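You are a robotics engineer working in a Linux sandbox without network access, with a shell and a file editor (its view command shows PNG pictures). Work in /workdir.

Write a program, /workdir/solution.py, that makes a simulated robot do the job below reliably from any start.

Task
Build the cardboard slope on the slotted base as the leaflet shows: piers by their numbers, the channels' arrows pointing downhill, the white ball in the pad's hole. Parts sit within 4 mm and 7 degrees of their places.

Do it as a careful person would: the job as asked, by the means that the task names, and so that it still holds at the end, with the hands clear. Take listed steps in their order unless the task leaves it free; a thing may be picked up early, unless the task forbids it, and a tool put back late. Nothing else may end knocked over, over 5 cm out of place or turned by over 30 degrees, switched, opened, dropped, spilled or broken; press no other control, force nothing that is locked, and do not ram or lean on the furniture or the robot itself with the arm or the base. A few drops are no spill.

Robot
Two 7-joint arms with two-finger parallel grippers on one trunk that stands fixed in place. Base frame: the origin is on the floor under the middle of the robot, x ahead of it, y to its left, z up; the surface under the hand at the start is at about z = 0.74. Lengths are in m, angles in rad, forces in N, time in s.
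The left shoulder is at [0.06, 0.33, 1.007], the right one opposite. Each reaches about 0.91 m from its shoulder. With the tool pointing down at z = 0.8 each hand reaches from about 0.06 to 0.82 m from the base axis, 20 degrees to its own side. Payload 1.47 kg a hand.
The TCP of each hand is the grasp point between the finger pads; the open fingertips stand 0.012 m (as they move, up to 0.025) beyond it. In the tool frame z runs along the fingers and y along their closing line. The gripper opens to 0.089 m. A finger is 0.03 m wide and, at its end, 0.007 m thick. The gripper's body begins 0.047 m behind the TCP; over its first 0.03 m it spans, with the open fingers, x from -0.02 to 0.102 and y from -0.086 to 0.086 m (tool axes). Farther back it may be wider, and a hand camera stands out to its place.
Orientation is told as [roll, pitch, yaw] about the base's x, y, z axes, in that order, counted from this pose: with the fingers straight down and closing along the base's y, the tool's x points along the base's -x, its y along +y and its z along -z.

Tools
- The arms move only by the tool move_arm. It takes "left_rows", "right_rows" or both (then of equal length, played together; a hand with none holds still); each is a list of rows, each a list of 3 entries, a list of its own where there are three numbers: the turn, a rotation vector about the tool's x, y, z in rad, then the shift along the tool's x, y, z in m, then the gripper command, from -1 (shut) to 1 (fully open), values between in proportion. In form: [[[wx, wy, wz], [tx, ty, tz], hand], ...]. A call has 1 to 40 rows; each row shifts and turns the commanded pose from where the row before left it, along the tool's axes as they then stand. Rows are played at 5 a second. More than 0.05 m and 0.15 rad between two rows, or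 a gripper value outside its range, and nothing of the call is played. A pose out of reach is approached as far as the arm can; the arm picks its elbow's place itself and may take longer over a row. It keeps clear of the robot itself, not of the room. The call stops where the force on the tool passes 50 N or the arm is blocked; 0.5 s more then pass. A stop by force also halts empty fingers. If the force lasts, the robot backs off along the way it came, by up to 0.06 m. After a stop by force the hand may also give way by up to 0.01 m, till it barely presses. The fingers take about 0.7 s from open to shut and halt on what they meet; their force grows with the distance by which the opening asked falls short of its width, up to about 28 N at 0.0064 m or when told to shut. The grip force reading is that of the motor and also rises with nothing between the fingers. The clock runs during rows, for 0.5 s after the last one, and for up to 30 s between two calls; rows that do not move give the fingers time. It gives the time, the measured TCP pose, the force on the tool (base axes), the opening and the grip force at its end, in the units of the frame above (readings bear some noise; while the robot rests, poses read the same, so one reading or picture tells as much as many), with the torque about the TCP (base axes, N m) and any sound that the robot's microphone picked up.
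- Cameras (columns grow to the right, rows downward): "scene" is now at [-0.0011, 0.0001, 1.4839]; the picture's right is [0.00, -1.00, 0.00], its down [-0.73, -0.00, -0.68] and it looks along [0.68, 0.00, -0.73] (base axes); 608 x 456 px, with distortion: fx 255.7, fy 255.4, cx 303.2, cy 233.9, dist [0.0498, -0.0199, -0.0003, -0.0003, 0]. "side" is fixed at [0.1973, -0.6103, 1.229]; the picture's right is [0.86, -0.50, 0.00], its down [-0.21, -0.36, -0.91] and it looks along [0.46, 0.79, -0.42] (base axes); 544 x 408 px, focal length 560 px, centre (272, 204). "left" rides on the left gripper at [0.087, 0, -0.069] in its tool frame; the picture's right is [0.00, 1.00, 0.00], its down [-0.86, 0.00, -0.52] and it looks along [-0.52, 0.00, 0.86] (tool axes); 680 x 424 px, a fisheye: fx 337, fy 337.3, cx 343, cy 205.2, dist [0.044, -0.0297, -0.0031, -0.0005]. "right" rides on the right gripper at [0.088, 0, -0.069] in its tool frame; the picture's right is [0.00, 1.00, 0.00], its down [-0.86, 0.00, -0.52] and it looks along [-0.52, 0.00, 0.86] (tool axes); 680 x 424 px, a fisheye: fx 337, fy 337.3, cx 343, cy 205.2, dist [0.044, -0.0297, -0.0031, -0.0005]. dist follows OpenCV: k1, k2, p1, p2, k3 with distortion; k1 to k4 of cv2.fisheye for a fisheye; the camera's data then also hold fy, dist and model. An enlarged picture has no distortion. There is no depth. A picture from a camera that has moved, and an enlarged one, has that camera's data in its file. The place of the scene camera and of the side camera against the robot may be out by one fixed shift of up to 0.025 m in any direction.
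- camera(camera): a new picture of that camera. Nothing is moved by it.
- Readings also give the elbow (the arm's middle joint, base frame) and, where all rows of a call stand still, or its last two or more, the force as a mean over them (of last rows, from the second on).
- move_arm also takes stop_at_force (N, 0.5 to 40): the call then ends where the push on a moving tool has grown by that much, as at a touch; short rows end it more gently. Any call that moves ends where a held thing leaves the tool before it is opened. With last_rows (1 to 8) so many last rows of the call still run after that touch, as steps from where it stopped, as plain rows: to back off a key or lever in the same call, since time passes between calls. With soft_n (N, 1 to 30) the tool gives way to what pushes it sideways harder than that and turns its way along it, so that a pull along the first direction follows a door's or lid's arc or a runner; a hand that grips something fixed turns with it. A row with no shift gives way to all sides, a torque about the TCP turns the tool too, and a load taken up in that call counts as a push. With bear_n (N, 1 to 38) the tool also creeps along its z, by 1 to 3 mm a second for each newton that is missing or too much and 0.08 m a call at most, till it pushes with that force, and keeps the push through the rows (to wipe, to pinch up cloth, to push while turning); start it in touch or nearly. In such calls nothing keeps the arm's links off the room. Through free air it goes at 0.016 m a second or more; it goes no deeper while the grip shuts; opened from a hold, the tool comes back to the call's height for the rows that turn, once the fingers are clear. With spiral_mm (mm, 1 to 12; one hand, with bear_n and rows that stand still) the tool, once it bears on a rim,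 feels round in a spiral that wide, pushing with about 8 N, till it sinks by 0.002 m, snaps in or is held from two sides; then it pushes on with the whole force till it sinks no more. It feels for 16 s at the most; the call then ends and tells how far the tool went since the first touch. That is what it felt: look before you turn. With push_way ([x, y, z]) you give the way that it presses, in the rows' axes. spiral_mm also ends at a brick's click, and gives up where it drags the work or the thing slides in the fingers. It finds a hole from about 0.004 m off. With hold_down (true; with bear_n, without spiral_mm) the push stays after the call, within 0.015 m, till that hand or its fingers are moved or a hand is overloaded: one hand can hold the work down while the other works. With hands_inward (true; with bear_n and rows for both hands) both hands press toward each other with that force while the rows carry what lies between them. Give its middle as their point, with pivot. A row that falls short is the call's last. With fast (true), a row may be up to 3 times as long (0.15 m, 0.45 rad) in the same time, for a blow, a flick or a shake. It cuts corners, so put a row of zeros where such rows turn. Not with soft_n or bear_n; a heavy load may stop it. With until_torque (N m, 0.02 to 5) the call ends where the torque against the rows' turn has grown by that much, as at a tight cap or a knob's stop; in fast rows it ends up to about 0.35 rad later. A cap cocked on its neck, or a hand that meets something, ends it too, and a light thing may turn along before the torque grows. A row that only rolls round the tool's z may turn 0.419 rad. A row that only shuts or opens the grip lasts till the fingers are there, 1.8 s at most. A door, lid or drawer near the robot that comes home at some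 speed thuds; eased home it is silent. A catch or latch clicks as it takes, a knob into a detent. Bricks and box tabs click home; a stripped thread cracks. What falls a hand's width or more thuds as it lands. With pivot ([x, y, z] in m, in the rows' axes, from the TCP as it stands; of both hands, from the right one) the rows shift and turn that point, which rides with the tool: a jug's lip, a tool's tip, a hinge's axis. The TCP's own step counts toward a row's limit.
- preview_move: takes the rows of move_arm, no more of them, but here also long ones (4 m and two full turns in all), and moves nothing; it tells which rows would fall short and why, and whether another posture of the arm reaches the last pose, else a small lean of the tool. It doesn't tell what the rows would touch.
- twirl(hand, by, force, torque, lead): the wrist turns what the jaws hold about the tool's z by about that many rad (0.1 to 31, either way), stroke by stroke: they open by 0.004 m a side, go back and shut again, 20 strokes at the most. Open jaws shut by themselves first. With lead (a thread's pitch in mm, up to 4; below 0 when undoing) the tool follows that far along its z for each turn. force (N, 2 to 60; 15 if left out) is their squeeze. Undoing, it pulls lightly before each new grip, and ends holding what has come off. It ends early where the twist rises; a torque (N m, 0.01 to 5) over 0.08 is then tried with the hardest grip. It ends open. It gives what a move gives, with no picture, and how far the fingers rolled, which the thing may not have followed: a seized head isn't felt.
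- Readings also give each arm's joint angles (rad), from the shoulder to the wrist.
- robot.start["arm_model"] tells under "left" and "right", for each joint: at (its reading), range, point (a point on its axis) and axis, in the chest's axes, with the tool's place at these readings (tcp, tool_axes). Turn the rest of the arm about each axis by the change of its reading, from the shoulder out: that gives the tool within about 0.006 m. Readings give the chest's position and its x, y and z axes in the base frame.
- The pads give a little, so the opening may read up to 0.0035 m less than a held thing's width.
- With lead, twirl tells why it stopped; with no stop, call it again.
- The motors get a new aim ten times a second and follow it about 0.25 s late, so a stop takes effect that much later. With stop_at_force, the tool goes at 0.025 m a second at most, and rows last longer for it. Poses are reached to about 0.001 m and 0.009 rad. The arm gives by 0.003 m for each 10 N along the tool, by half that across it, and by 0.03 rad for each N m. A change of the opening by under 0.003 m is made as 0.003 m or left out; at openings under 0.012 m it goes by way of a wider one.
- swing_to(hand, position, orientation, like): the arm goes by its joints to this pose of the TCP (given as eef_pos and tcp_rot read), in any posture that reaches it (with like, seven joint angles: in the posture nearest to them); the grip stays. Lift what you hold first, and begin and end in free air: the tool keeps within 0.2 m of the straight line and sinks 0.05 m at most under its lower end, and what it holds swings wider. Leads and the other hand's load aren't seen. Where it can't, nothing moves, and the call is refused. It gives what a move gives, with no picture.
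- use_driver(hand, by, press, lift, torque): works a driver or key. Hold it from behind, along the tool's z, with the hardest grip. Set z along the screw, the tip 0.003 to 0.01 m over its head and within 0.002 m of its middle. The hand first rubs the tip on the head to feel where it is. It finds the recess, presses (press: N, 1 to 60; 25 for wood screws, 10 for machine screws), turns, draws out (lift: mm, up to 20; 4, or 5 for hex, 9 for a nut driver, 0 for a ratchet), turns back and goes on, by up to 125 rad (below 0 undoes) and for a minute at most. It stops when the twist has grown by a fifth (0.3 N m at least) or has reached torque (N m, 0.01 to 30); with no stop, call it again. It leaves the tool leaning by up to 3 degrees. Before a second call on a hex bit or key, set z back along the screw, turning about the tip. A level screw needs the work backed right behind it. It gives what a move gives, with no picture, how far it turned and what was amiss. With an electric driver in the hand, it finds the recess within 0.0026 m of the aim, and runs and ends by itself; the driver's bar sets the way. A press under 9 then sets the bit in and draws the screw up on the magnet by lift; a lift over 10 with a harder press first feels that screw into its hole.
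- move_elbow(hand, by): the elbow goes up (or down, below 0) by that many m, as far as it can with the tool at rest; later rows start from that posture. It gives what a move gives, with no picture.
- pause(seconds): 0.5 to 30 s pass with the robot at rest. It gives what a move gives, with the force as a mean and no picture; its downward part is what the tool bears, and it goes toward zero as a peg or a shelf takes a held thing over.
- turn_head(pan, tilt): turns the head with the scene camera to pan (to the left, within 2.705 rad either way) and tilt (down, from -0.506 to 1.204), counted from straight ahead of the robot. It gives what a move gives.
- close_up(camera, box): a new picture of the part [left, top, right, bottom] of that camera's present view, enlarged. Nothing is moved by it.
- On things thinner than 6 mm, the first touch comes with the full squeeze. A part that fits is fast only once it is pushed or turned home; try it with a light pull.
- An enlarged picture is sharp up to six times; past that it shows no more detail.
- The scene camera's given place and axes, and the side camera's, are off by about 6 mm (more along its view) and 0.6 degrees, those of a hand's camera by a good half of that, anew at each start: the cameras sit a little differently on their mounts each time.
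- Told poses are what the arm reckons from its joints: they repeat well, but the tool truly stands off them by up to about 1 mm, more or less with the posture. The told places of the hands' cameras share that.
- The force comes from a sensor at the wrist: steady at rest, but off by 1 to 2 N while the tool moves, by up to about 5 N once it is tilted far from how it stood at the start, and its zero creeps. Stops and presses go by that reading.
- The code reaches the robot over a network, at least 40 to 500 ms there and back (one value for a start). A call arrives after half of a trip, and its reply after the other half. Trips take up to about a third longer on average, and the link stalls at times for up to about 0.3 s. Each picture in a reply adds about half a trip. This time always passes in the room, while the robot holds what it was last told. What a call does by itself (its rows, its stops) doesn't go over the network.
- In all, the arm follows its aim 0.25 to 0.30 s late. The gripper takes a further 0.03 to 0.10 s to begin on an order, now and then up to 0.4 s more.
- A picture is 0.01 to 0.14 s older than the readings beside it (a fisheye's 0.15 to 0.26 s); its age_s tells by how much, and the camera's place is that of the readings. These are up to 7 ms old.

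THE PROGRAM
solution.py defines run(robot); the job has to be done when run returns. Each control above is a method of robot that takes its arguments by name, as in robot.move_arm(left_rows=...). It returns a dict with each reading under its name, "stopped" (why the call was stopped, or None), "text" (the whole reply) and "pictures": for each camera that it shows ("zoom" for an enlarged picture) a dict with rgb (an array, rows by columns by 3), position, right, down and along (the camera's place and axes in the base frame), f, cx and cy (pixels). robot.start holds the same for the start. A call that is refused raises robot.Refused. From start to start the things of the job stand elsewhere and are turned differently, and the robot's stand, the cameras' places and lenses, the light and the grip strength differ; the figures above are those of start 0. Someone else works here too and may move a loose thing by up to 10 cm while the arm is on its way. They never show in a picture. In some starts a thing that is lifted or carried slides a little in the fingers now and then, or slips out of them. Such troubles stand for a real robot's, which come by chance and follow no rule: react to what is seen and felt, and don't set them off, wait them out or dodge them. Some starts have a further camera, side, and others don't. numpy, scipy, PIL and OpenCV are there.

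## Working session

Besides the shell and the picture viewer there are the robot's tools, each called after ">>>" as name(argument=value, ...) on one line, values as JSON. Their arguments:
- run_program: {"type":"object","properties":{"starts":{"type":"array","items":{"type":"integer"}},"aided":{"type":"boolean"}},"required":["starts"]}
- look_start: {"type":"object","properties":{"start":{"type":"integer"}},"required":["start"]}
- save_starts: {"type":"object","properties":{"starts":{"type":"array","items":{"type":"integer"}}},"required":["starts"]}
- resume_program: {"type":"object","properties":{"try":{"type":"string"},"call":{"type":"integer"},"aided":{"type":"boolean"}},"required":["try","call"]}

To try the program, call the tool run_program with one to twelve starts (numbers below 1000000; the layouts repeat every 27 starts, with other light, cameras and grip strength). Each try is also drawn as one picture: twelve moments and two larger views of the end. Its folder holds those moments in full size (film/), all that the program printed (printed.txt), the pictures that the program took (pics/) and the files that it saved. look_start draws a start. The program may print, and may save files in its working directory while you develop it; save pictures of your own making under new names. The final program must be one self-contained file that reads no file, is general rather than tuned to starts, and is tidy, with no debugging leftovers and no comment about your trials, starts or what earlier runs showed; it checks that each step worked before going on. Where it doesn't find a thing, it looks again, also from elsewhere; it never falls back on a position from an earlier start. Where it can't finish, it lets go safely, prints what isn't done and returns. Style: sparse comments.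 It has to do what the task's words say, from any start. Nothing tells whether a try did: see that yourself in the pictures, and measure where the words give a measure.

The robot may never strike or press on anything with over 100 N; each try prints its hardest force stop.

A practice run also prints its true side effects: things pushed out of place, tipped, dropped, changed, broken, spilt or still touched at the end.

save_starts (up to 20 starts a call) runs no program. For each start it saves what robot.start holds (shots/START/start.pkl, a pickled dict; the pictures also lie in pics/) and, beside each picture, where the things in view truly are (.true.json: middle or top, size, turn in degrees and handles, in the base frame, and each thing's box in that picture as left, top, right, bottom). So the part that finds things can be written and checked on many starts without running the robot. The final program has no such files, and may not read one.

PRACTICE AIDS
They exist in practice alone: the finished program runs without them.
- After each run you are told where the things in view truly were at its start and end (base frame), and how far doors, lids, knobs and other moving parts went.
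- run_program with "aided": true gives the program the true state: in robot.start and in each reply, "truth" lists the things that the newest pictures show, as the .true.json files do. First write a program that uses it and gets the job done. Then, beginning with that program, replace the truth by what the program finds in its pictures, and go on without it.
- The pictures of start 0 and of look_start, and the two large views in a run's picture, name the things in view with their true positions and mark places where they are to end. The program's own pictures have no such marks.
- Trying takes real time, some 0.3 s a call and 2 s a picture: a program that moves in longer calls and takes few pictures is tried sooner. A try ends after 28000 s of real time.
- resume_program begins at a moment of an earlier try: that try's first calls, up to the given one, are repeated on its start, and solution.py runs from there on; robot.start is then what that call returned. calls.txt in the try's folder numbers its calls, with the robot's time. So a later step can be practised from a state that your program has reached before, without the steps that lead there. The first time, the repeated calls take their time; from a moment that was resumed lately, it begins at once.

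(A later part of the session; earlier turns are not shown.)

>>> run_program(starts=[0,1,2,3,4,5,6,7,8,9,10,11], aided=true)

```text
start 0: the program ran to its end; ended at 18 s after 11 calls; force stops 0; side effects: none; picture: runs/009_start0/film.png
truly, at the start (base frame, m): card pier middle [0.638, 0.217, 0.798], turned -92.0 degrees; card pier middle [0.643, 0.337, 0.79], turned -92.0 degrees; card pier middle [0.637, 0.177, 0.776], turned -92.0 degrees; card pier middle [0.641, 0.297, 0.769], turned -92.0 degrees; card backstop middle [0.64, 0.257, 0.776], turned -92.0 degrees; card channel middle [0.66, -0.055, 0.749], turned -97.0 degrees; card channel middle [0.736, 0.015, 0.749], turned -92.0 degrees; target pad middle [0.654, -0.199, 0.748], turned 31.0 degrees; white ball middle [0.773, -0.197, 0.749], turned -22.0 degrees; pier holder middle [0.64, 0.257, 0.749], turned -92.0 degrees; orange ball middle [0.532, -0.322, 0.755], turned 90.0 degrees; metal spacer middle [0.576, -0.298, 0.76], turned -90.0 degrees
truly, at the end (base frame, m): card pier middle [0.638, 0.217, 0.798], turned -92.0 degrees; card pier middle [0.643, 0.337, 0.79], turned -92.0 degrees; card pier middle [0.637, 0.177, 0.776], turned -92.0 degrees; card pier middle [0.641, 0.297, 0.769], turned -92.0 degrees; card backstop middle [0.64, 0.257, 0.776], turned -92.0 degrees; card channel middle [0.66, -0.055, 0.749], turned -97.0 degrees; card channel middle [0.736, 0.015, 0.749], turned -92.0 degrees; target pad middle [0.654, -0.199, 0.748], turned 31.0 degrees; white ball middle [0.773, -0.197, 0.749], turned -22.0 degrees; orange ball middle [0.532, -0.37, 0.755], turned 90.0 degrees; orange ball middle [0.532, -0.322, 0.755], turned 90.0 degrees; metal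 spacer middle [0.576, -0.442, 0.76], turned -90.0 degrees; metal spacer middle [0.576, -0.394, 0.76], turned -90.0 degrees; metal spacer middle [0.576, -0.346, 0.76], turned -90.0 degrees
right t 1.1 err [-0.2  0.  -0.3] [0. 0. 0.] None [] F [-0.5, -0.3, -0.4] w 0.0888 0.1 [0.693, -0.208, -0.017, 1.881, -0.002, 1.468, -2.466]
left t 2.3 err [-0.3 -0.7 -0.3] [ 0.    -0.001 -0.   ] None [] F [0.2, 0.1, -0.4] w 0.0888 0.0 [1.166, -0.651, -0.641, 2.093, -0.368, 1.595, -2.519]
right t 4.8 err [-0.1 -0.5  0. ] [0.002 0.005 0.002] None [] F [-0.4, 0.2, 0.1] w 0.0888 0.2 [0.501, 0.037, -0.239, 1.639, -0.01, 1.388, -2.88]
left t 6.9 err [ 0.1 -0.1  0. ] [ 0.004 -0.004  0.   ] None [] F [0.5, 0.2, 0.1] w 0.0888 0.2 [1.295, 0.058, -1.058, 1.648, 0.026, 1.379, -2.904]
right t 12.2 err [-0.7  0.1  0. ] [0.002 0.    0.002] None [] F [-0.1, 0.3, -0.1] w 0.0888 0.1 [0.607, -0.948, -0.515, 2.251, -0.417, 1.752, -2.936]
left t 15.1 err [-1.2 -0.2 -0.4] [ 0.    -0.002  0.002] None [] F [0.1, 0.2, 0.3] w 0.0888 0.0 [0.864, -1.08, -0.588, 2.234, -0.536, 1.862, -2.749]
[-0.072, 0.5301, 1.1839]

start 1: the program ran to its end; ended at 16 s after 11 calls; force stops 0; side effects: none; picture: runs/009_start1/film.png
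truly, at the start (base frame, m): card pier middle [0.658, 0.25, 0.798], turned -96.0 degrees; card pier middle [0.67, 0.37, 0.79], turned -96.0 degrees; card pier middle [0.654, 0.211, 0.776], turned -96.0 degrees; card pier middle [0.666, 0.33, 0.769], turned -96.0 degrees; card backstop middle [0.662, 0.29, 0.776], turned -96.0 degrees; card channel middle [0.665, -0.02, 0.749], turned -84.0 degrees; card channel middle [0.735, 0.077, 0.749], turned -92.0 degrees; target pad middle [0.61, -0.171, 0.748], turned -87.0 degrees; white ball middle [0.775, -0.129, 0.749], turned 150.0 degrees; pier holder middle [0.662, 0.29, 0.749], turned -96.0 degrees; metal spacer middle [0.576, -0.298, 0.76], turned -90.0 degrees; orange ball middle [0.532, -0.322, 0.755], turned 90.0 degrees
truly, at the end (base frame, m): card pier middle [0.658, 0.25, 0.798], turned -96.0 degrees; card pier middle [0.67, 0.37, 0.79], turned -96.0 degrees; card pier middle [0.654, 0.211, 0.776], turned -96.0 degrees; card pier middle [0.666, 0.33, 0.769], turned -96.0 degrees; card backstop middle [0.662, 0.29, 0.776], turned -96.0 degrees; card channel middle [0.665, -0.02, 0.749], turned -84.0 degrees; card channel middle [0.735, 0.077, 0.749], turned -92.0 degrees; target pad middle [0.61, -0.171, 0.748], turned -87.0 degrees; white ball middle [0.775, -0.129, 0.749], turned 150.0 degrees; orange ball middle [0.532, -0.37, 0.755], turned 90.0 degrees; orange ball middle [0.532, -0.322, 0.755], turned 90.0 degrees; metal spacer middle [0.576, -0.442, 0.76], turned -90.0 degrees; metal spacer middle [0.576, -0.394, 0.76], turned -90.0 degrees; metal spacer middle [0.576, -0.346, 0.76], turned -90.0 degrees
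right t 0.9 err [-0.6  0.  -0.8] [0. 0. 0.] None [] F [-0.2, 0.3, 0.0] w 0.0889 0.0 [0.632, -0.152, 0.07, 1.827, 0.01, 1.466, -2.442]
left t 1.8 err [ 0.  -0.1  0.2] [ 0.     0.    -0.002] None [] F [0.2, 0.1, 0.1] w 0.0889 0.0 [0.956, -0.529, -0.602, 2.047, -0.29, 1.543, -2.712]
right t 4.1 err [ 0.2 -0.4  0. ] [0.004 0.    0.002] None [] F [-0.3, -0.1, 0.1] w 0.0889 0.1 [0.422, 0.031, -0.159, 1.646, -0.014, 1.381, -2.876]
left t 6.6 err [-0.1  0.5  0.4] [-0.002 -0.002 -0.   ] None [] F [-0.1, 0.0, 0.0] w 0.0889 0.1 [1.021, 0.04, -0.771, 1.646, 0.007, 1.381, -2.892]
right t 10.8 err [0.8 0.2 0.8] [ 0.003 -0.003  0.002] None [] F [0.0, 0.2, -0.1] w 0.0889 0.1 [0.571, -0.929, -0.503, 2.251, -0.4, 1.737, -2.962]
left t 14.1 err [ 0.7 -1.2  0.2] [ 0.004 -0.002  0.   ] None [] F [0.1, -0.2, -0.2] w 0.0889 0.2 [0.749, -1.009, -0.559, 2.241, -0.483, 1.805, -2.834]
[-0.0849, 0.5031, 1.2009]

start 2: the program ran to its end; ended at 11 s after 11 calls; force stops 0; side effects: none; picture: runs/009_start2/film.png
truly, at the start (base frame, m): card pier middle [0.671, 0.213, 0.798], turned -74.0 degrees; card pier middle [0.638, 0.328, 0.79], turned -74.0 degrees; card pier middle [0.682, 0.175, 0.776], turned -74.0 degrees; card pier middle [0.649, 0.29, 0.769], turned -74.0 degrees; card backstop middle [0.66, 0.251, 0.776], turned -74.0 degrees; card channel middle [0.636, -0.175, 0.749], turned -94.0 degrees; card channel middle [0.717, 0.044, 0.749], turned -120.0 degrees; target pad middle [0.555, -0.276, 0.748], turned 131.0 degrees; white ball middle [0.74, -0.166, 0.749], turned -165.0 degrees; pier holder middle [0.66, 0.251, 0.749], turned -74.0 degrees; metal spacer middle [0.576, -0.398, 0.76], turned -90.0 degrees; orange ball middle [0.532, -0.422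, 0.755], turned 90.0 degrees; metal spacer middle [0.624, -0.398, 0.76], turned -90.0 degrees; ball rest middle [0.724, -0.265, 0.745], turned -90.0 degrees; metal spacer middle [0.576, -0.446, 0.76], turned -90.0 degrees; orange ball middle [0.532, -0.47, 0.755], turned 90.0 degrees
truly, at the end (base frame, m): card pier middle [0.671, 0.213, 0.798], turned -74.0 degrees; card pier middle [0.638, 0.328, 0.79], turned -74.0 degrees; card pier middle [0.682, 0.175, 0.776], turned -74.0 degrees; card pier middle [0.649, 0.29, 0.769], turned -74.0 degrees; card backstop middle [0.66, 0.251, 0.776], turned -74.0 degrees; card channel middle [0.636, -0.175, 0.749], turned -94.0 degrees; card channel middle [0.717, 0.044, 0.749], turned -120.0 degrees; target pad middle [0.555, -0.276, 0.748], turned 131.0 degrees; white ball middle [0.74, -0.166, 0.749], turned -165.0 degrees; orange ball middle [0.532, -0.422, 0.755], turned 90.0 degrees; orange ball middle [0.532, -0.47, 0.755], turned 90.0 degrees; metal spacer middle [0.576, -0.398, 0.76], turned -90.0 degrees; metal spacer middle [0.576, -0.446, 0.76], turned -90.0 degrees; pier holder middle [0.66, 0.251, 0.749], turned -74.0 degrees; metal spacer middle [0.576, -0.494, 0.76], turned -90.0 degrees
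right t 1.2 err [-0.3  0.4  0.3] [ 0.001 -0.002  0.   ] None [] F [0.2, 0.2, 0.0] w 0.0889 0.1 [1.443, -0.307, -0.831, 1.859, -0.225, 1.492, -2.489]
left t 2.2 err [ 0.1 -0.3 -0.4] [ 0.    -0.002 -0.   ] None [] F [0.3, 0.3, 0.0] w 0.0889 0.0 [1.471, -0.529, -0.983, 1.88, -0.436, 1.574, -2.585]
right t 3.7 err [ 1.2 -0.5  0.5] [-0.005  0.    -0.   ] None [] F [0.1, -0.4, 0.6] w 0.0889 0.1 [1.342, 0.079, -1.121, 1.637, 0.049, 1.388, -2.923]
left t 5.0 err [-1.1 -1.7  0.5] [ 0.002 -0.002 -0.005] None [] F [-0.2, -0.1, 0.1] w 0.0889 0.0 [2.051, -0.284, -1.578, 1.635, -0.328, 1.429, -2.651]
right t 7.9 err [-0.1  1.3  0.3] [-0.002 -0.004 -0.005] None [] F [0.4, 0.3, 0.2] w 0.0889 0.1 [0.899, -1.096, -0.593, 2.229, -0.55, 1.876, -2.721]
left t 9.9 err [100.8 -90.3   0.3] [ 0.004 -0.044 -0.007] stopped in row 7 (left hand): the arm was blocked (forearm on something outside); the commanded pose is now the measured one [] F [0.0, 0.2, 0.1] w 0.0889 0.0 [1.211, -0.822, -0.747, 2.094, -0.552, 1.662, -2.576]
[0.0269, 0.5191, 1.2351]

start 3: the program ran to its end; ended at 13 s after 11 calls; force stops 0; side effects: none; picture: runs/009_start3/film.png
truly, at the start (base frame, m): card pier middle [0.68, 0.157, 0.798], turned -96.0 degrees; card pier middle [0.693, 0.276, 0.79], turned -96.0 degrees; card pier middle [0.676, 0.117, 0.776], turned -96.0 degrees; card pier middle [0.689, 0.236, 0.769], turned -96.0 degrees; card backstop middle [0.684, 0.196, 0.776], turned -96.0 degrees; card channel middle [0.634, -0.033, 0.749], turned 90.0 degrees; card channel middle [0.714, -0.054, 0.749], turned -90.0 degrees; target pad middle [0.636, -0.243, 0.748], turned -99.0 degrees; white ball middle [0.785, -0.21, 0.749], turned -22.0 degrees; metal spacer middle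 [0.576, -0.398, 0.76], turned -90.0 degrees; orange ball middle [0.532, -0.422, 0.755], turned 90.0 degrees; metal spacer middle [0.624, -0.398, 0.76], turned -90.0 degrees; ball rest middle [0.724, -0.265, 0.745], turned -90.0 degrees; metal spacer middle [0.576, -0.446, 0.76], turned -90.0 degrees; orange ball middle [0.532, -0.47, 0.755], turned 90.0 degrees; metal spacer middle [0.624, -0.446, 0.76], turned -90.0 degrees
truly, at the end (base frame, m): card pier middle [0.68, 0.157, 0.798], turned -96.0 degrees; card pier middle [0.693, 0.276, 0.79], turned -96.0 degrees; card pier middle [0.676, 0.117, 0.776], turned -96.0 degrees; card pier middle [0.689, 0.236, 0.769], turned -96.0 degrees; card backstop middle [0.684, 0.196, 0.776], turned -96.0 degrees; card channel middle [0.634, -0.033, 0.749], turned 90.0 degrees; card channel middle [0.714, -0.054, 0.749], turned -90.0 degrees; target pad middle [0.636, -0.243, 0.748], turned -99.0 degrees; white ball middle [0.785, -0.21, 0.749], turned -22.0 degrees; orange ball middle [0.532, -0.422, 0.755], turned 90.0 degrees; orange ball middle [0.532, -0.47, 0.755], turned 90.0 degrees; metal spacer middle [0.576, -0.398, 0.76], turned -90.0 degrees; metal spacer middle [0.576, -0.446, 0.76], turned -90.0 degrees; metal spacer middle [0.576, -0.494, 0.76], turned -90.0 degrees
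right t 1.3 err [-0.3 -0.1  0.3] [ 0.    -0.002  0.   ] None [] F [0.1, -0.3, 0.1] w 0.0887 0.1 [0.915, -0.185, -0.398, 1.841, -0.072, 1.47, -2.613]
left t 2.2 err [ 0.  -0.5  0.2] [ 0.    -0.002  0.   ] None [] F [0.1, -0.4, 0.4] w 0.0887 0.0 [1.508, -0.789, -0.791, 2.047, -0.534, 1.693, -2.325]
right t 3.8 err [ 0.2 -1.  -0.2] [-0.002  0.001  0.002] None [] F [0.0, 0.0, 0.0] w 0.0887 0.1 [0.787, 0.038, -0.532, 1.642, -0.003, 1.384, -2.887]
left t 5.5 err [0.4 0.4 0.8] [0.002 0.002 0.002] None [] F [0.2, 0.2, 0.2] w 0.0887 0.1 [2.089, -0.45, -1.492, 1.611, -0.499, 1.499, -2.531]
right t 8.9 err [-0.6  0.2 -0.6] [ 0.003 -0.001  0.004] None [] F [0.1, 0.2, 0.3] w 0.0887 0.1 [0.756, -1.019, -0.564, 2.243, -0.485, 1.808, -2.834]
left t 11.6 err [ 118.5 -107.7    1.7] [ 0.003 -0.054 -0.009] stopped in row 7 (left hand): the arm was blocked (forearm on something outside); the commanded pose is now the measured one [] F [-0.2, -0.3, -0.1] w 0.0887 0.0 [1.304, -0.785, -0.794, 2.053, -0.567, 1.641, -2.538]
[0.0481, 0.5151, 1.24]

start 4: the program ran to its end; ended at 13 s after 11 calls; force stops 0; side effects: none; picture: runs/009_start4/film.png
truly, at the start (base frame, m): card pier middle [0.717, 0.077, 0.798], turned -88.0 degrees; card pier middle [0.713, 0.197, 0.79], turned -88.0 degrees; card pier middle [0.718, 0.037, 0.776], turned -88.0 degrees; card pier middle [0.714, 0.157, 0.769], turned -88.0 degrees; card backstop middle [0.715, 0.117, 0.776], turned -88.0 degrees; card channel middle [0.659, -0.107, 0.749], turned -84.0 degrees; card channel middle [0.729, -0.141, 0.749], turned -91.0 degrees; target pad middle [0.616, -0.371, 0.748], turned 49.0 degrees; white ball middle [0.832, -0.322, 0.749], turned -143.0 degrees; ball rest middle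 [0.724, -0.315, 0.745], turned -90.0 degrees; metal spacer middle [0.576, -0.448, 0.76], turned -90.0 degrees; metal spacer middle [0.624, -0.448, 0.76], turned -90.0 degrees; orange ball middle [0.532, -0.472, 0.755], turned 90.0 degrees; catch dish middle [0.714, -0.435, 0.748], turned -90.0 degrees; metal spacer middle [0.576, -0.496, 0.76], turned -90.0 degrees; metal spacer middle [0.624, -0.496, 0.76], turned -90.0 degrees
truly, at the end (base frame, m): card pier middle [0.717, 0.077, 0.798], turned -88.0 degrees; card pier middle [0.713, 0.197, 0.79], turned -88.0 degrees; card pier middle [0.718, 0.037, 0.776], turned -88.0 degrees; card pier middle [0.714, 0.157, 0.769], turned -88.0 degrees; card backstop middle [0.715, 0.117, 0.776], turned -88.0 degrees; card channel middle [0.659, -0.107, 0.749], turned -84.0 degrees; card channel middle [0.729, -0.141, 0.749], turned -91.0 degrees; target pad middle [0.616, -0.371, 0.748], turned 49.0 degrees; white ball middle [0.832, -0.322, 0.749], turned -143.0 degrees; orange ball middle [0.532, -0.472, 0.755], turned 90.0 degrees; orange ball middle [0.532, -0.52, 0.755], turned 90.0 degrees; metal spacer middle [0.576, -0.448, 0.76], turned -90.0 degrees; metal spacer middle [0.576, -0.496, 0.76], turned -90.0 degrees
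right t 1.2 err [ 0.1 -1.1  0.4] [ 0.    -0.002  0.   ] None [] F [-0.1, -0.3, -0.1] w 0.0887 0.1 [-0.904, 0.6, 1.461, 1.361, -0.602, 1.681, -2.684]
left t 2.1 err [-0.1  0.  -0.3] [0. 0. 0.] None [] F [-0.3, -0.3, -0.4] w 0.0887 0.1 [0.827, -0.19, -0.326, 1.852, -0.061, 1.47, -2.628]
right t 3.5 err [-0.4  0.8 -0.1] [-0.     0.005  0.002] None [] F [0.0, 0.0, 0.4] w 0.0887 0.1 [-1.038, 0.497, 1.676, 1.609, -0.545, 1.522, -2.499]
left t 4.9 err [0.9 0.2 0.5] [-0.004 -0.002 -0.004] None [] F [-0.5, -0.6, 0.5] w 0.0887 0.0 [0.71, 0.037, -0.454, 1.642, -0.003, 1.381, -2.887]
right t 8.7 err [ 0.1  0.2 -0.2] [ 0.    -0.002  0.002] None [] F [0.3, -0.2, 0.5] w 0.0887 0.0 [-2.053, 1.21, 2.527, 2.208, -0.632, 1.988, -2.585]
left t 11.9 err [-0.1 -0.7 -0.3] [0. 0. 0.] None [] F [-0.4, 0.0, 0.0] w 0.0887 0.0 [0.723, -0.998, -0.553, 2.243, -0.469, 1.796, -2.855]
[-0.0879, 0.4968, 1.203]

start 5: the program ran to its end; ended at 17 s after 11 calls; force stops 0; side effects: none; picture: runs/009_start5/film.png
truly, at the start (base frame, m): card pier middle [0.67, 0.253, 0.798], turned -99.0 degrees; card pier middle [0.689, 0.372, 0.79], turned -99.0 degrees; card pier middle [0.664, 0.214, 0.776], turned -99.0 degrees; card pier middle [0.683, 0.332, 0.769], turned -99.0 degrees; card backstop middle [0.677, 0.293, 0.776], turned -99.0 degrees; card channel middle [0.647, -0.129, 0.749], turned -108.0 degrees; card channel middle [0.724, -0.068, 0.749], turned 94.0 degrees; target pad middle [0.534, -0.26, 0.748], turned -160.0 degrees; white ball middle [0.81, -0.191, 0.749], turned -112.0 degrees; metal spacer middle [0.576, -0.348, 0.76], turned -90.0 degrees; orange ball middle [0.532, -0.372, 0.755], turned 90.0 degrees; pier holder middle [0.677, 0.293, 0.749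], turned -99.0 degrees; metal spacer middle [0.624, -0.348, 0.76], turned -90.0 degrees; metal spacer middle [0.576, -0.396, 0.76], turned -90.0 degrees; orange ball middle [0.532, -0.42, 0.755], turned 90.0 degrees; metal spacer middle [0.624, -0.396, 0.76], turned -90.0 degrees
truly, at the end (base frame, m): card pier middle [0.67, 0.253, 0.798], turned -99.0 degrees; card pier middle [0.689, 0.372, 0.79], turned -99.0 degrees; card pier middle [0.664, 0.214, 0.776], turned -99.0 degrees; card pier middle [0.683, 0.332, 0.769], turned -99.0 degrees; card backstop middle [0.677, 0.293, 0.776], turned -99.0 degrees; card channel middle [0.647, -0.129, 0.749], turned -108.0 degrees; card channel middle [0.724, -0.068, 0.749], turned 94.0 degrees; target pad middle [0.534, -0.26, 0.748], turned -160.0 degrees; white ball middle [0.81, -0.191, 0.749], turned -112.0 degrees; orange ball middle [0.532, -0.42, 0.755], turned 90.0 degrees; orange ball middle [0.532, -0.372, 0.755], turned 90.0 degrees; metal spacer middle [0.576, -0.396, 0.76], turned -90.0 degrees; metal spacer middle [0.576, -0.444, 0.76], turned -90.0 degrees; metal spacer middle [0.576, -0.348, 0.76], turned -90.0 degrees; metal spacer middle [0.576, -0.492, 0.76], turned -90.0 degrees
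right t 1.2 err [-0.7  0.3  0.6] [ 0.    -0.002  0.002] None [] F [0.1, -0.1, -0.2] w 0.0887 0.1 [1.443, -0.377, -0.824, 1.894, -0.274, 1.511, -2.47]
left t 2.5 err [ 0.   0.3 -0.3] [0. 0. 0.] None [] F [0.1, 0.4, -0.2] w 0.0887 0.0 [1.237, -0.515, -0.852, 1.943, -0.38, 1.557, -2.679]
right t 4.3 err [ 0.2 -0.6  0.2] [0.002 0.001 0.004] None [] F [0.2, -0.1, -0.5] w 0.0887 0.0 [1.4, 0.086, -1.187, 1.639, 0.063, 1.388, -2.936]
left t 6.7 err [-0.4  0.3 -0.5] [0.002 0.002 0.   ] None [] F [0.1, 0.0, -0.1] w 0.0887 0.0 [1.395, 0.077, -1.173, 1.644, 0.051, 1.386, -2.923]
right t 11.2 err [ 0.1  0.5 -0.2] [ 0.001 -0.009 -0.002] None [] F [-0.5, 0.6, -0.5] w 0.0887 0.1 [0.916, -1.112, -0.597, 2.231, -0.562, 1.883, -2.712]
left t 14.7 err [ 1.1 -1.3 -0.1] [ 0.002 -0.002  0.   ] None [] F [0.1, 0.6, -0.2] w 0.0887 0.0 [0.915, -1.098, -0.597, 2.225, -0.557, 1.883, -2.716]
[-0.0641, 0.5388, 1.1791]

start 6: the program ran to its end; ended at 12 s after 11 calls; force stops 0; side effects: none; picture: runs/009_start6/film.png
truly, at the start (base frame, m): card pier middle [0.71, 0.206, 0.798], turned -79.0 degrees; card pier middle [0.687, 0.324, 0.79], turned -79.0 degrees; card pier middle [0.717, 0.167, 0.776], turned -79.0 degrees; card pier middle [0.695, 0.285, 0.769], turned -79.0 degrees; card backstop middle [0.702, 0.246, 0.776], turned -79.0 degrees; card channel middle [0.671, -0.061, 0.749], turned 93.0 degrees; card channel middle [0.728, -0.142, 0.749], turned -92.0 degrees; target pad middle [0.639, -0.254, 0.748], turned 70.0 degrees; white ball middle [0.576, -0.243, 0.749], turned -68.0 degrees; pier holder middle [0.702, 0.246, 0.749], turned -79.0 degrees; metal spacer middle [0.576, -0.398, 0.76], turned -90.0 degrees; orange ball middle [0.532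, -0.422, 0.755], turned 90.0 degrees; ball rest middle [0.724, -0.265, 0.745], turned -90.0 degrees; metal spacer middle [0.624, -0.398, 0.76], turned -90.0 degrees; metal spacer middle [0.576, -0.446, 0.76], turned -90.0 degrees; orange ball middle [0.532, -0.47, 0.755], turned 90.0 degrees
truly, at the end (base frame, m): card pier middle [0.71, 0.206, 0.798], turned -79.0 degrees; card pier middle [0.687, 0.324, 0.79], turned -79.0 degrees; card pier middle [0.717, 0.167, 0.776], turned -79.0 degrees; card pier middle [0.695, 0.285, 0.769], turned -79.0 degrees; card backstop middle [0.702, 0.246, 0.776], turned -79.0 degrees; card channel middle [0.671, -0.061, 0.749], turned 93.0 degrees; card channel middle [0.728, -0.142, 0.749], turned -92.0 degrees; target pad middle [0.639, -0.254, 0.748], turned 70.0 degrees; white ball middle [0.576, -0.243, 0.749], turned -68.0 degrees; orange ball middle [0.532, -0.422, 0.755], turned 90.0 degrees; orange ball middle [0.532, -0.47, 0.755], turned 90.0 degrees; metal spacer middle [0.576, -0.398, 0.76], turned -90.0 degrees; metal spacer middle [0.576, -0.446, 0.76], turned -90.0 degrees; metal spacer middle [0.576, -0.494, 0.76], turned -90.0 degrees
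right t 1.2 err [-0.2  0.  -0.2] [ 0.    -0.002  0.   ] None [] F [0.6, -0.1, -0.3] w 0.0888 0.1 [0.511, -0.113, -0.003, 1.785, 0.0, 1.468, -2.634]
left t 2.4 err [ 0.  -0.5 -0.5] [-0.002  0.     0.   ] None [] F [-0.1, 0.0, -0.4] w 0.0888 0.1 [0.658, -0.311, -0.367, 1.955, -0.112, 1.478, -2.824]
right t 3.8 err [0.9 0.2 0.8] [0.002 0.001 0.   ] None [] F [0.4, 0.2, -0.1] w 0.0888 0.1 [0.391, 0.037, -0.124, 1.635, -0.016, 1.386, -2.873]
left t 5.0 err [0.5 0.7 0.6] [0.004 0.005 0.002] None [] F [0.3, 0.3, 0.7] w 0.0888 0.3 [0.654, 0.042, -0.396, 1.634, -0.009, 1.391, -2.878]
right t 8.5 err [-0.2  0.8  2. ] [-0.002 -0.     0.002] None [] F [0.3, 0.1, -0.1] w 0.0888 0.1 [0.545, -0.915, -0.487, 2.25, -0.387, 1.733, -2.978]
left t 11.0 err [-0.2  0.  -0.3] [-0.002  0.    -0.002] None [] F [0.4, 0.1, 0.0] w 0.0888 0.1 [0.703, -0.99, -0.55, 2.244, -0.461, 1.785, -2.871]
[-0.091, 0.493, 1.2049]

start 7: the program ran to its end; ended at 14 s after 11 calls; force stops 0; side effects: none; picture: runs/009_start7/film.png
truly, at the start (base frame, m): card pier middle [0.696, 0.078, 0.798], turned -77.0 degrees; card pier middle [0.669, 0.195, 0.79], turned -77.0 degrees; card pier middle [0.705, 0.039, 0.776], turned -77.0 degrees; card pier middle [0.678, 0.156, 0.769], turned -77.0 degrees; card backstop middle [0.687, 0.117, 0.776], turned -77.0 degrees; card channel middle [0.658, -0.122, 0.749], turned -95.0 degrees; card channel middle [0.719, -0.14, 0.749], turned -85.0 degrees; target pad middle [0.567, -0.233, 0.748], turned -158.0 degrees; white ball middle [0.644, -0.287, 0.749], turned -15.0 degrees; metal spacer middle [0.576, -0.398, 0.76], turned -90.0 degrees; orange ball middle [0.532, -0.422, 0.755], turned 90.0 degrees; metal spacer middle [0.624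, -0.398, 0.76], turned -90.0 degrees; metal spacer middle [0.576, -0.446, 0.76], turned -90.0 degrees; orange ball middle [0.532, -0.47, 0.755], turned 90.0 degrees; metal spacer middle [0.624, -0.446, 0.76], turned -90.0 degrees; ball rest middle [0.724, -0.265, 0.745], turned -90.0 degrees
truly, at the end (base frame, m): card pier middle [0.696, 0.078, 0.798], turned -77.0 degrees; card pier middle [0.669, 0.195, 0.79], turned -77.0 degrees; card pier middle [0.705, 0.039, 0.776], turned -77.0 degrees; card pier middle [0.678, 0.156, 0.769], turned -77.0 degrees; card backstop middle [0.687, 0.117, 0.776], turned -77.0 degrees; card channel middle [0.658, -0.122, 0.749], turned -95.0 degrees; card channel middle [0.719, -0.14, 0.749], turned -85.0 degrees; target pad middle [0.567, -0.233, 0.748], turned -158.0 degrees; white ball middle [0.644, -0.287, 0.749], turned -15.0 degrees; orange ball middle [0.532, -0.422, 0.755], turned 90.0 degrees; orange ball middle [0.532, -0.47, 0.755], turned 90.0 degrees; metal spacer middle [0.576, -0.398, 0.76], turned -90.0 degrees; metal spacer middle [0.576, -0.446, 0.76], turned -90.0 degrees; metal spacer middle [0.576, -0.494, 0.76], turned -90.0 degrees
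right t 1.3 err [-0.2  0.  -0.1] [ 0.    -0.002  0.   ] None [] F [0.3, -0.1, 0.1] w 0.0888 0.0 [1.408, -0.501, -0.789, 1.963, -0.349, 1.545, -2.45]
left t 2.2 err [-0.6  0.3 -0.4] [ 0.     0.    -0.002] None [] F [-0.1, -0.4, -0.4] w 0.0888 0.1 [0.661, -0.344, -0.255, 1.995, -0.086, 1.482, -2.71]
right t 3.9 err [0.  0.2 0.1] [0.003 0.    0.003] None [] F [-0.1, 0.1, -0.3] w 0.0888 0.1 [1.525, 0.115, -1.333, 1.642, 0.101, 1.386, -2.96]
left t 5.8 err [ 0.1 -0.4 -0.2] [0.002 0.    0.   ] None [] F [-0.1, -0.1, 0.2] w 0.0888 0.1 [0.611, 0.035, -0.347, 1.644, -0.012, 1.381, -2.875]
right t 9.5 err [-0.7  0.5 -0.2] [ 0.    -0.004  0.   ] None [] F [-0.5, 0.3, -0.2] w 0.0888 0.1 [0.932, -1.119, -0.599, 2.227, -0.565, 1.895, -2.7]
left t 12.2 err [ 0.3  0.  -0.2] [-0.002 -0.002 -0.003] None [] F [-0.1, -0.4, 0.0] w 0.0888 0.0 [0.665, -0.972, -0.538, 2.248, -0.445, 1.772, -2.899]
[-0.0941, 0.4849, 1.209]

start 8: the program ran to its end; ended at 15 s after 11 calls; force stops 0; side effects: none; picture: runs/009_start8/film.png
truly, at the start (base frame, m): card pier middle [0.723, 0.274, 0.798], turned -73.0 degrees; card pier middle [0.688, 0.388, 0.79], turned -73.0 degrees; card pier middle [0.735, 0.235, 0.776], turned -73.0 degrees; card pier middle [0.699, 0.35, 0.769], turned -73.0 degrees; card backstop middle [0.711, 0.312, 0.776], turned -73.0 degrees; card channel middle [0.67, -0.129, 0.749], turned -91.0 degrees; card channel middle [0.743, -0.041, 0.749], turned -104.0 degrees; target pad middle [0.571, -0.231, 0.748], turned 155.0 degrees; white ball middle [0.716, -0.285, 0.749], turned -173.0 degrees; metal spacer middle [0.626, -0.348, 0.76], turned -90.0 degrees; orange ball middle [0.582, -0.372, 0.755], turned 90.0 degrees; metal spacer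 middle [0.674, -0.348, 0.76], turned -90.0 degrees; metal spacer middle [0.626, -0.396, 0.76], turned -90.0 degrees; orange ball middle [0.582, -0.42, 0.755], turned 90.0 degrees; ball rest middle [0.774, -0.215, 0.745], turned -90.0 degrees
truly, at the end (base frame, m): card pier middle [0.723, 0.274, 0.798], turned -73.0 degrees; card pier middle [0.688, 0.388, 0.79], turned -73.0 degrees; card pier middle [0.735, 0.235, 0.776], turned -73.0 degrees; card pier middle [0.699, 0.35, 0.769], turned -73.0 degrees; card backstop middle [0.711, 0.312, 0.776], turned -73.0 degrees; card channel middle [0.67, -0.129, 0.749], turned -91.0 degrees; card channel middle [0.743, -0.041, 0.749], turned -104.0 degrees; target pad middle [0.571, -0.231, 0.748], turned 155.0 degrees; white ball middle [0.716, -0.285, 0.749], turned -173.0 degrees; orange ball middle [0.582, -0.42, 0.755], turned 90.0 degrees; orange ball middle [0.582, -0.372, 0.755], turned 90.0 degrees
right t 1.3 err [-0.3 -0.5  0.2] [ 0.    -0.002  0.   ] None [] F [0.1, 0.4, 0.0] w 0.0889 0.1 [0.525, -0.08, 0.003, 1.749, 0.0, 1.473, -2.615]
left t 2.1 err [-0.3  0.2 -0.1] [0. 0. 0.] None [] F [0.2, 0.4, 0.1] w 0.0889 0.0 [-0.714, -0.621, -0.115, 2.208, -0.066, 1.553, 2.335]
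right t 3.6 err [0.5 0.1 0.3] [0.001 0.003 0.002] None [] F [-0.1, 0.1, -0.6] w 0.0889 0.1 [0.393, 0.037, -0.126, 1.637, -0.016, 1.386, -2.875]
left t 6.8 err [-0.6  0.3  0. ] [-0.     0.002  0.002] None [] F [-0.3, 0.4, 0.1] w 0.0889 0.1 [-1.541, -0.468, 1.473, 1.623, 0.473, 1.484, 3.063]
right t 10.7 err [0.3 1.  0.4] [ 0.    -0.004  0.002] None [] F [-0.2, -0.1, -0.3] w 0.0889 0.0 [0.548, -0.92, -0.49, 2.257, -0.389, 1.728, -2.974]
left t 13.3 err [-0.7 -0.6 -0.6] [-0.005 -0.002 -0.002] None [] F [-0.1, 0.1, -0.1] w 0.0889 0.2 [-1.105, -0.862, 0.421, 2.267, 0.321, 1.688, 2.354]
[-0.0069, 0.15, 1.2341]

start 9: the program ran to its end; ended at 16 s after 11 calls; force stops 0; side effects: none; picture: runs/009_start9/film.png
truly, at the start (base frame, m): card pier middle [0.675, 0.196, 0.798], turned -110.0 degrees; card pier middle [0.716, 0.309, 0.79], turned -110.0 degrees; card pier middle [0.662, 0.159, 0.776], turned -110.0 degrees; card pier middle [0.703, 0.272, 0.769], turned -110.0 degrees; card backstop middle [0.689, 0.234, 0.776], turned -110.0 degrees; card channel middle [0.646, -0.029, 0.749], turned -93.0 degrees; card channel middle [0.721, -0.019, 0.749], turned -83.0 degrees; target pad middle [0.601, -0.172, 0.748], turned 135.0 degrees; white ball middle [0.763, -0.226, 0.749], turned -73.0 degrees; metal spacer middle [0.576, -0.298, 0.76], turned -90.0 degrees; orange ball middle [0.532, -0.322, 0.755], turned 90.0 degrees; metal spacer middle [0.624, -0.298, 0.76], turned -90.0 degrees; metal spacer middle [0.576, -0.346, 0.76], turned -90.0 degrees; orange ball middle [0.532, -0.37, 0.755], turned 90.0 degrees; ball rest middle [0.724, -0.165, 0.745], turned -90.0 degrees; metal spacer middle [0.624, -0.346, 0.76], turned -90.0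 degrees
truly, at the end (base frame, m): card pier middle [0.675, 0.196, 0.798], turned -110.0 degrees; card pier middle [0.716, 0.309, 0.79], turned -110.0 degrees; card pier middle [0.662, 0.159, 0.776], turned -110.0 degrees; card pier middle [0.703, 0.272, 0.769], turned -110.0 degrees; card backstop middle [0.689, 0.234, 0.776], turned -110.0 degrees; card channel middle [0.646, -0.029, 0.749], turned -93.0 degrees; card channel middle [0.721, -0.019, 0.749], turned -83.0 degrees; target pad middle [0.601, -0.172, 0.748], turned 135.0 degrees; white ball middle [0.763, -0.226, 0.749], turned -73.0 degrees; orange ball middle [0.532, -0.37, 0.755], turned 90.0 degrees; orange ball middle [0.532, -0.322, 0.755], turned 90.0 degrees; metal spacer middle [0.576, -0.442, 0.76], turned -90.0 degrees; metal spacer middle [0.576, -0.394, 0.76], turned -90.0 degrees; metal spacer middle [0.576, -0.346, 0.76], turned -90.0 degrees
right t 1.1 err [-0.5 -0.5 -0.1] [ 0.002 -0.002  0.   ] None [] F [0.1, -0.1, -0.3] w 0.0888 0.0 [0.524, -0.089, 0.002, 1.759, 0.0, 1.47, -2.616]
left t 1.9 err [-0.1  0.2 -0.2] [0. 0. 0.] None [] F [0.4, 0.4, 0.2] w 0.0888 0.0 [-0.7, -0.621, -0.112, 2.206, -0.065, 1.553, 2.353]
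right t 3.5 err [0.7 0.  0.9] [0.003 0.003 0.002] None [] F [-0.2, 0.0, 0.4] w 0.0888 0.1 [0.391, 0.037, -0.127, 1.637, -0.014, 1.388, -2.876]
left t 7.4 err [ 0.1  0.8 -0.2] [0.003 0.    0.002] None [] F [0.2, 0.3, 0.1] w 0.0888 0.0 [-1.546, -0.471, 1.475, 1.62, 0.471, 1.482, 3.06]
right t 10.7 err [-0.4  0.5 -0.4] [ 0.007 -0.007  0.002] None [] F [0.0, 0.3, 0.1] w 0.0888 0.0 [0.545, -0.927, -0.494, 2.26, -0.389, 1.726, -2.976]
left t 14.0 err [ 0.3 -0.7 -0.3] [ 0.     0.    -0.002] None [] F [0.1, 0.3, -0.1] w 0.0888 0.1 [-1.122, -0.867, 0.431, 2.264, 0.328, 1.691, 2.347]
[-0.0039, 0.147, 1.2331]

start 10: the program ran to its end; ended at 12 s after 11 calls; force stops 0; side effects: none; picture: runs/009_start10/film.png
truly, at the start (base frame, m): card pier middle [0.693, 0.177, 0.798], turned -92.0 degrees; card pier middle [0.697, 0.297, 0.79], turned -92.0 degrees; card pier middle [0.692, 0.137, 0.776], turned -92.0 degrees; card pier middle [0.696, 0.257, 0.769], turned -92.0 degrees; card backstop middle [0.695, 0.217, 0.776], turned -92.0 degrees; card channel middle [0.637, -0.108, 0.749], turned -112.0 degrees; card channel middle [0.722, -0.132, 0.749], turned -91.0 degrees; target pad middle [0.538, -0.295, 0.748], turned -7.0 degrees; white ball middle [0.772, -0.207, 0.749], turned 25.0 degrees; metal spacer middle [0.576, -0.398, 0.76], turned -90.0 degrees; orange ball middle [0.532, -0.422, 0.755], turned 90.0 degrees; metal spacer middle [0.624, -0.398, 0.76], turned -90.0 degrees; metal spacer middle [0.576, -0.446, 0.76], turned -90.0 degrees; ball rest middle [0.724, -0.265, 0.745], turned -90.0 degrees; orange ball middle [0.532, -0.47, 0.755], turned 90.0 degrees; pier holder middle [0.695, 0.217, 0.749], turned -92.0 degrees
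truly, at the end (base frame, m): card pier middle [0.693, 0.177, 0.798], turned -92.0 degrees; card pier middle [0.697, 0.297, 0.79], turned -92.0 degrees; card pier middle [0.692, 0.137, 0.776], turned -92.0 degrees; card pier middle [0.696, 0.257, 0.769], turned -92.0 degrees; card backstop middle [0.695, 0.217, 0.776], turned -92.0 degrees; card channel middle [0.637, -0.108, 0.749], turned -112.0 degrees; card channel middle [0.722, -0.132, 0.749], turned -91.0 degrees; target pad middle [0.538, -0.295, 0.748], turned -7.0 degrees; white ball middle [0.772, -0.207, 0.749], turned 25.0 degrees; orange ball middle [0.532, -0.422, 0.755], turned 90.0 degrees; orange ball middle [0.532, -0.47, 0.755], turned 90.0 degrees; metal spacer middle [0.576, -0.398, 0.76], turned -90.0 degrees; metal spacer middle [0.576, -0.446, 0.76], turned -90.0 degrees; metal spacer middle [0.576, -0.494, 0.76], turned -90.0 degrees
right t 1.2 err [-0.3 -0.3  0.8] [ 0.    -0.002  0.   ] None [] F [0.4, 0.4, -0.1] w 0.0888 0.1 [1.438, -0.396, -0.82, 1.904, -0.286, 1.517, -2.468]
left t 2.1 err [ 0.  -0.1 -0.2] [0. 0. 0.] None [] F [0.1, 0.0, -0.1] w 0.0888 0.0 [0.691, -0.243, -0.232, 1.906, -0.056, 1.47, -2.67]
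right t 3.6 err [0.7 0.2 0.5] [-0.002  0.002  0.003] None [] F [0.2, 0.2, -0.3] w 0.0888 0.0 [1.464, 0.106, -1.264, 1.637, 0.086, 1.389, -2.951]
left t 5.0 err [0.7 0.1 0.6] [ 0.002  0.004 -0.004] None [] F [-0.2, -0.1, -0.1] w 0.0888 0.0 [0.602, 0.038, -0.34, 1.635, -0.01, 1.389, -2.882]
right t 8.0 err [-0.8  0.4 -0.7] [-0.002 -0.003 -0.004] None [] F [0.3, 0.4, -0.1] w 0.0888 0.0 [0.923, -1.114, -0.595, 2.231, -0.564, 1.892, -2.704]
left t 10.5 err [-0.2 -0.4 -0.3] [-0.004 -0.002 -0.   ] None [] F [-0.2, 0.1, 0.0] w 0.0888 0.0 [0.661, -0.972, -0.536, 2.248, -0.442, 1.77, -2.897]
[-0.094, 0.4841, 1.2092]

start 11: the program ran to its end; ended at 15 s after 11 calls; force stops 0; side effects: none; picture: runs/009_start11/film.png
truly, at the start (base frame, m): card pier middle [0.652, 0.165, 0.798], turned -104.0 degrees; card pier middle [0.681, 0.282, 0.79], turned -104.0 degrees; card pier middle [0.642, 0.126, 0.776], turned -104.0 degrees; card pier middle [0.671, 0.243, 0.769], turned -104.0 degrees; card backstop middle [0.661, 0.204, 0.776], turned -104.0 degrees; card channel middle [0.656, -0.015, 0.749], turned 70.0 degrees; card channel middle [0.729, -0.12, 0.749], turned -91.0 degrees; target pad middle [0.563, -0.287, 0.748], turned 50.0 degrees; white ball middle [0.812, -0.187, 0.749], turned 146.0 degrees; metal spacer middle [0.624, -0.398, 0.76], turned -90.0 degrees; metal spacer middle [0.576, -0.398, 0.76], turned -90.0 degrees; ball rest middle [0.724, -0.265, 0.745], turned -90.0 degrees; orange ball middle [0.532, -0.422, 0.755], turned 90.0 degrees; metal spacer middle [0.624, -0.446, 0.76], turned -90.0 degrees; metal spacer middle [0.576, -0.446, 0.76], turned -90.0 degrees; catch dish middle [0.714, -0.385, 0.748], turned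 -90.0 degrees
truly, at the end (base frame, m): card pier middle [0.652, 0.165, 0.798], turned -104.0 degrees; card pier middle [0.681, 0.282, 0.79], turned -104.0 degrees; card pier middle [0.642, 0.126, 0.776], turned -104.0 degrees; card pier middle [0.671, 0.243, 0.769], turned -104.0 degrees; card backstop middle [0.661, 0.204, 0.776], turned -104.0 degrees; card channel middle [0.656, -0.015, 0.749], turned 70.0 degrees; card channel middle [0.729, -0.12, 0.749], turned -91.0 degrees; target pad middle [0.563, -0.287, 0.748], turned 50.0 degrees; white ball middle [0.812, -0.187, 0.749], turned 146.0 degrees; orange ball middle [0.532, -0.422, 0.755], turned 90.0 degrees; orange ball middle [0.532, -0.47, 0.755], turned 90.0 degrees; metal spacer middle [0.576, -0.398, 0.76], turned -90.0 degrees; metal spacer middle [0.576, -0.446, 0.76], turned -90.0 degrees; metal spacer middle [0.576, -0.494, 0.76], turned -90.0 degrees
right t 1.3 err [-0.3 -1.1  0.5] [ 0.002 -0.002 -0.   ] None [] F [0.3, -0.2, -0.3] w 0.0888 0.0 [-0.808, 0.639, 1.445, 1.304, -0.641, 1.71, -2.641]
left t 2.3 err [-0.1  0.  -0.3] [ 0.    -0.002 -0.   ] None [] F [-0.2, -0.1, 0.1] w 0.0888 0.1 [1.068, -0.426, -0.391, 2.039, -0.157, 1.497, -2.423]
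right t 3.8 err [-0.6  0.  -0.4] [-0.003 -0.004 -0.002] None [] F [0.2, 0.1, 0.1] w 0.0888 0.0 [-1.042, 0.534, 1.707, 1.616, -0.588, 1.532, -2.47]
left t 6.4 err [ 0.  -0.9  0.4] [-0.     0.001  0.002] None [] F [0.1, -0.2, 0.0] w 0.0888 0.1 [0.934, 0.044, -0.681, 1.639, 0.005, 1.386, -2.887]
right t 10.0 err [-0.5 -0.2  0.1] [ 0.003 -0.007 -0.004] None [] F [0.4, 0.4, 0.0] w 0.0888 0.1 [-2.032, 1.232, 2.531, 2.208, -0.641, 2.0, -2.562]
left t 13.4 err [ 0.8 -1.1 -0.4] [-0.    -0.002 -0.002] None [] F [-0.2, -0.1, 0.0] w 0.0888 0.1 [0.764, -1.019, -0.565, 2.241, -0.489, 1.81, -2.827]
[-0.0839, 0.5071, 1.1981]
```

```bash
cd /workdir; r=$(ls -d runs/* | tail -1); ls $r $r/pics; head -c 600 $r/truth.json
```

```text
runs/009_start9:
calls.txt
film
film.png
pics
printed.txt
solution.py
truth.json

runs/009_start9/pics:
000_left.json
000_left.png
000_right.json
000_right.png
000_scene.json
000_scene.png
000_side.json
000_side.png
006_left.json
006_left.png
007_right.json
007_right.png
008_zoom.json
008_zoom.png
013_zoom.json
013_zoom.png
[[{"name": "card pier", "centre": [0.675, 0.196, 0.798], "size": [0.006, 0.052, 0.104], "yaw": -110.0, "tilt": 0, "foot_top_z": [0.746, 0.85]}, {"name": "card pier", "centre": [0.716, 0.309, 0.79], "size": [0.006, 0.052, 0.088], "yaw": -110.0, "tilt": 0, "foot_top_z": [0.746, 0.834]}, {"name": "card pier", "centre": [0.662, 0.159, 0.776], "size": [0.006, 0.052, 0.061], "yaw": -110.0, "tilt": 0, "foot_top_z": [0.746, 0.807]}, {"name": "card pier", "centre": [0.703, 0.272, 0.769], "size": [0.006, 0.052, 0.045], "yaw": -110.0, "tilt": 0, "foot_top_z": [0.746, 0.791]}, {"name": "card backstop", "c
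```

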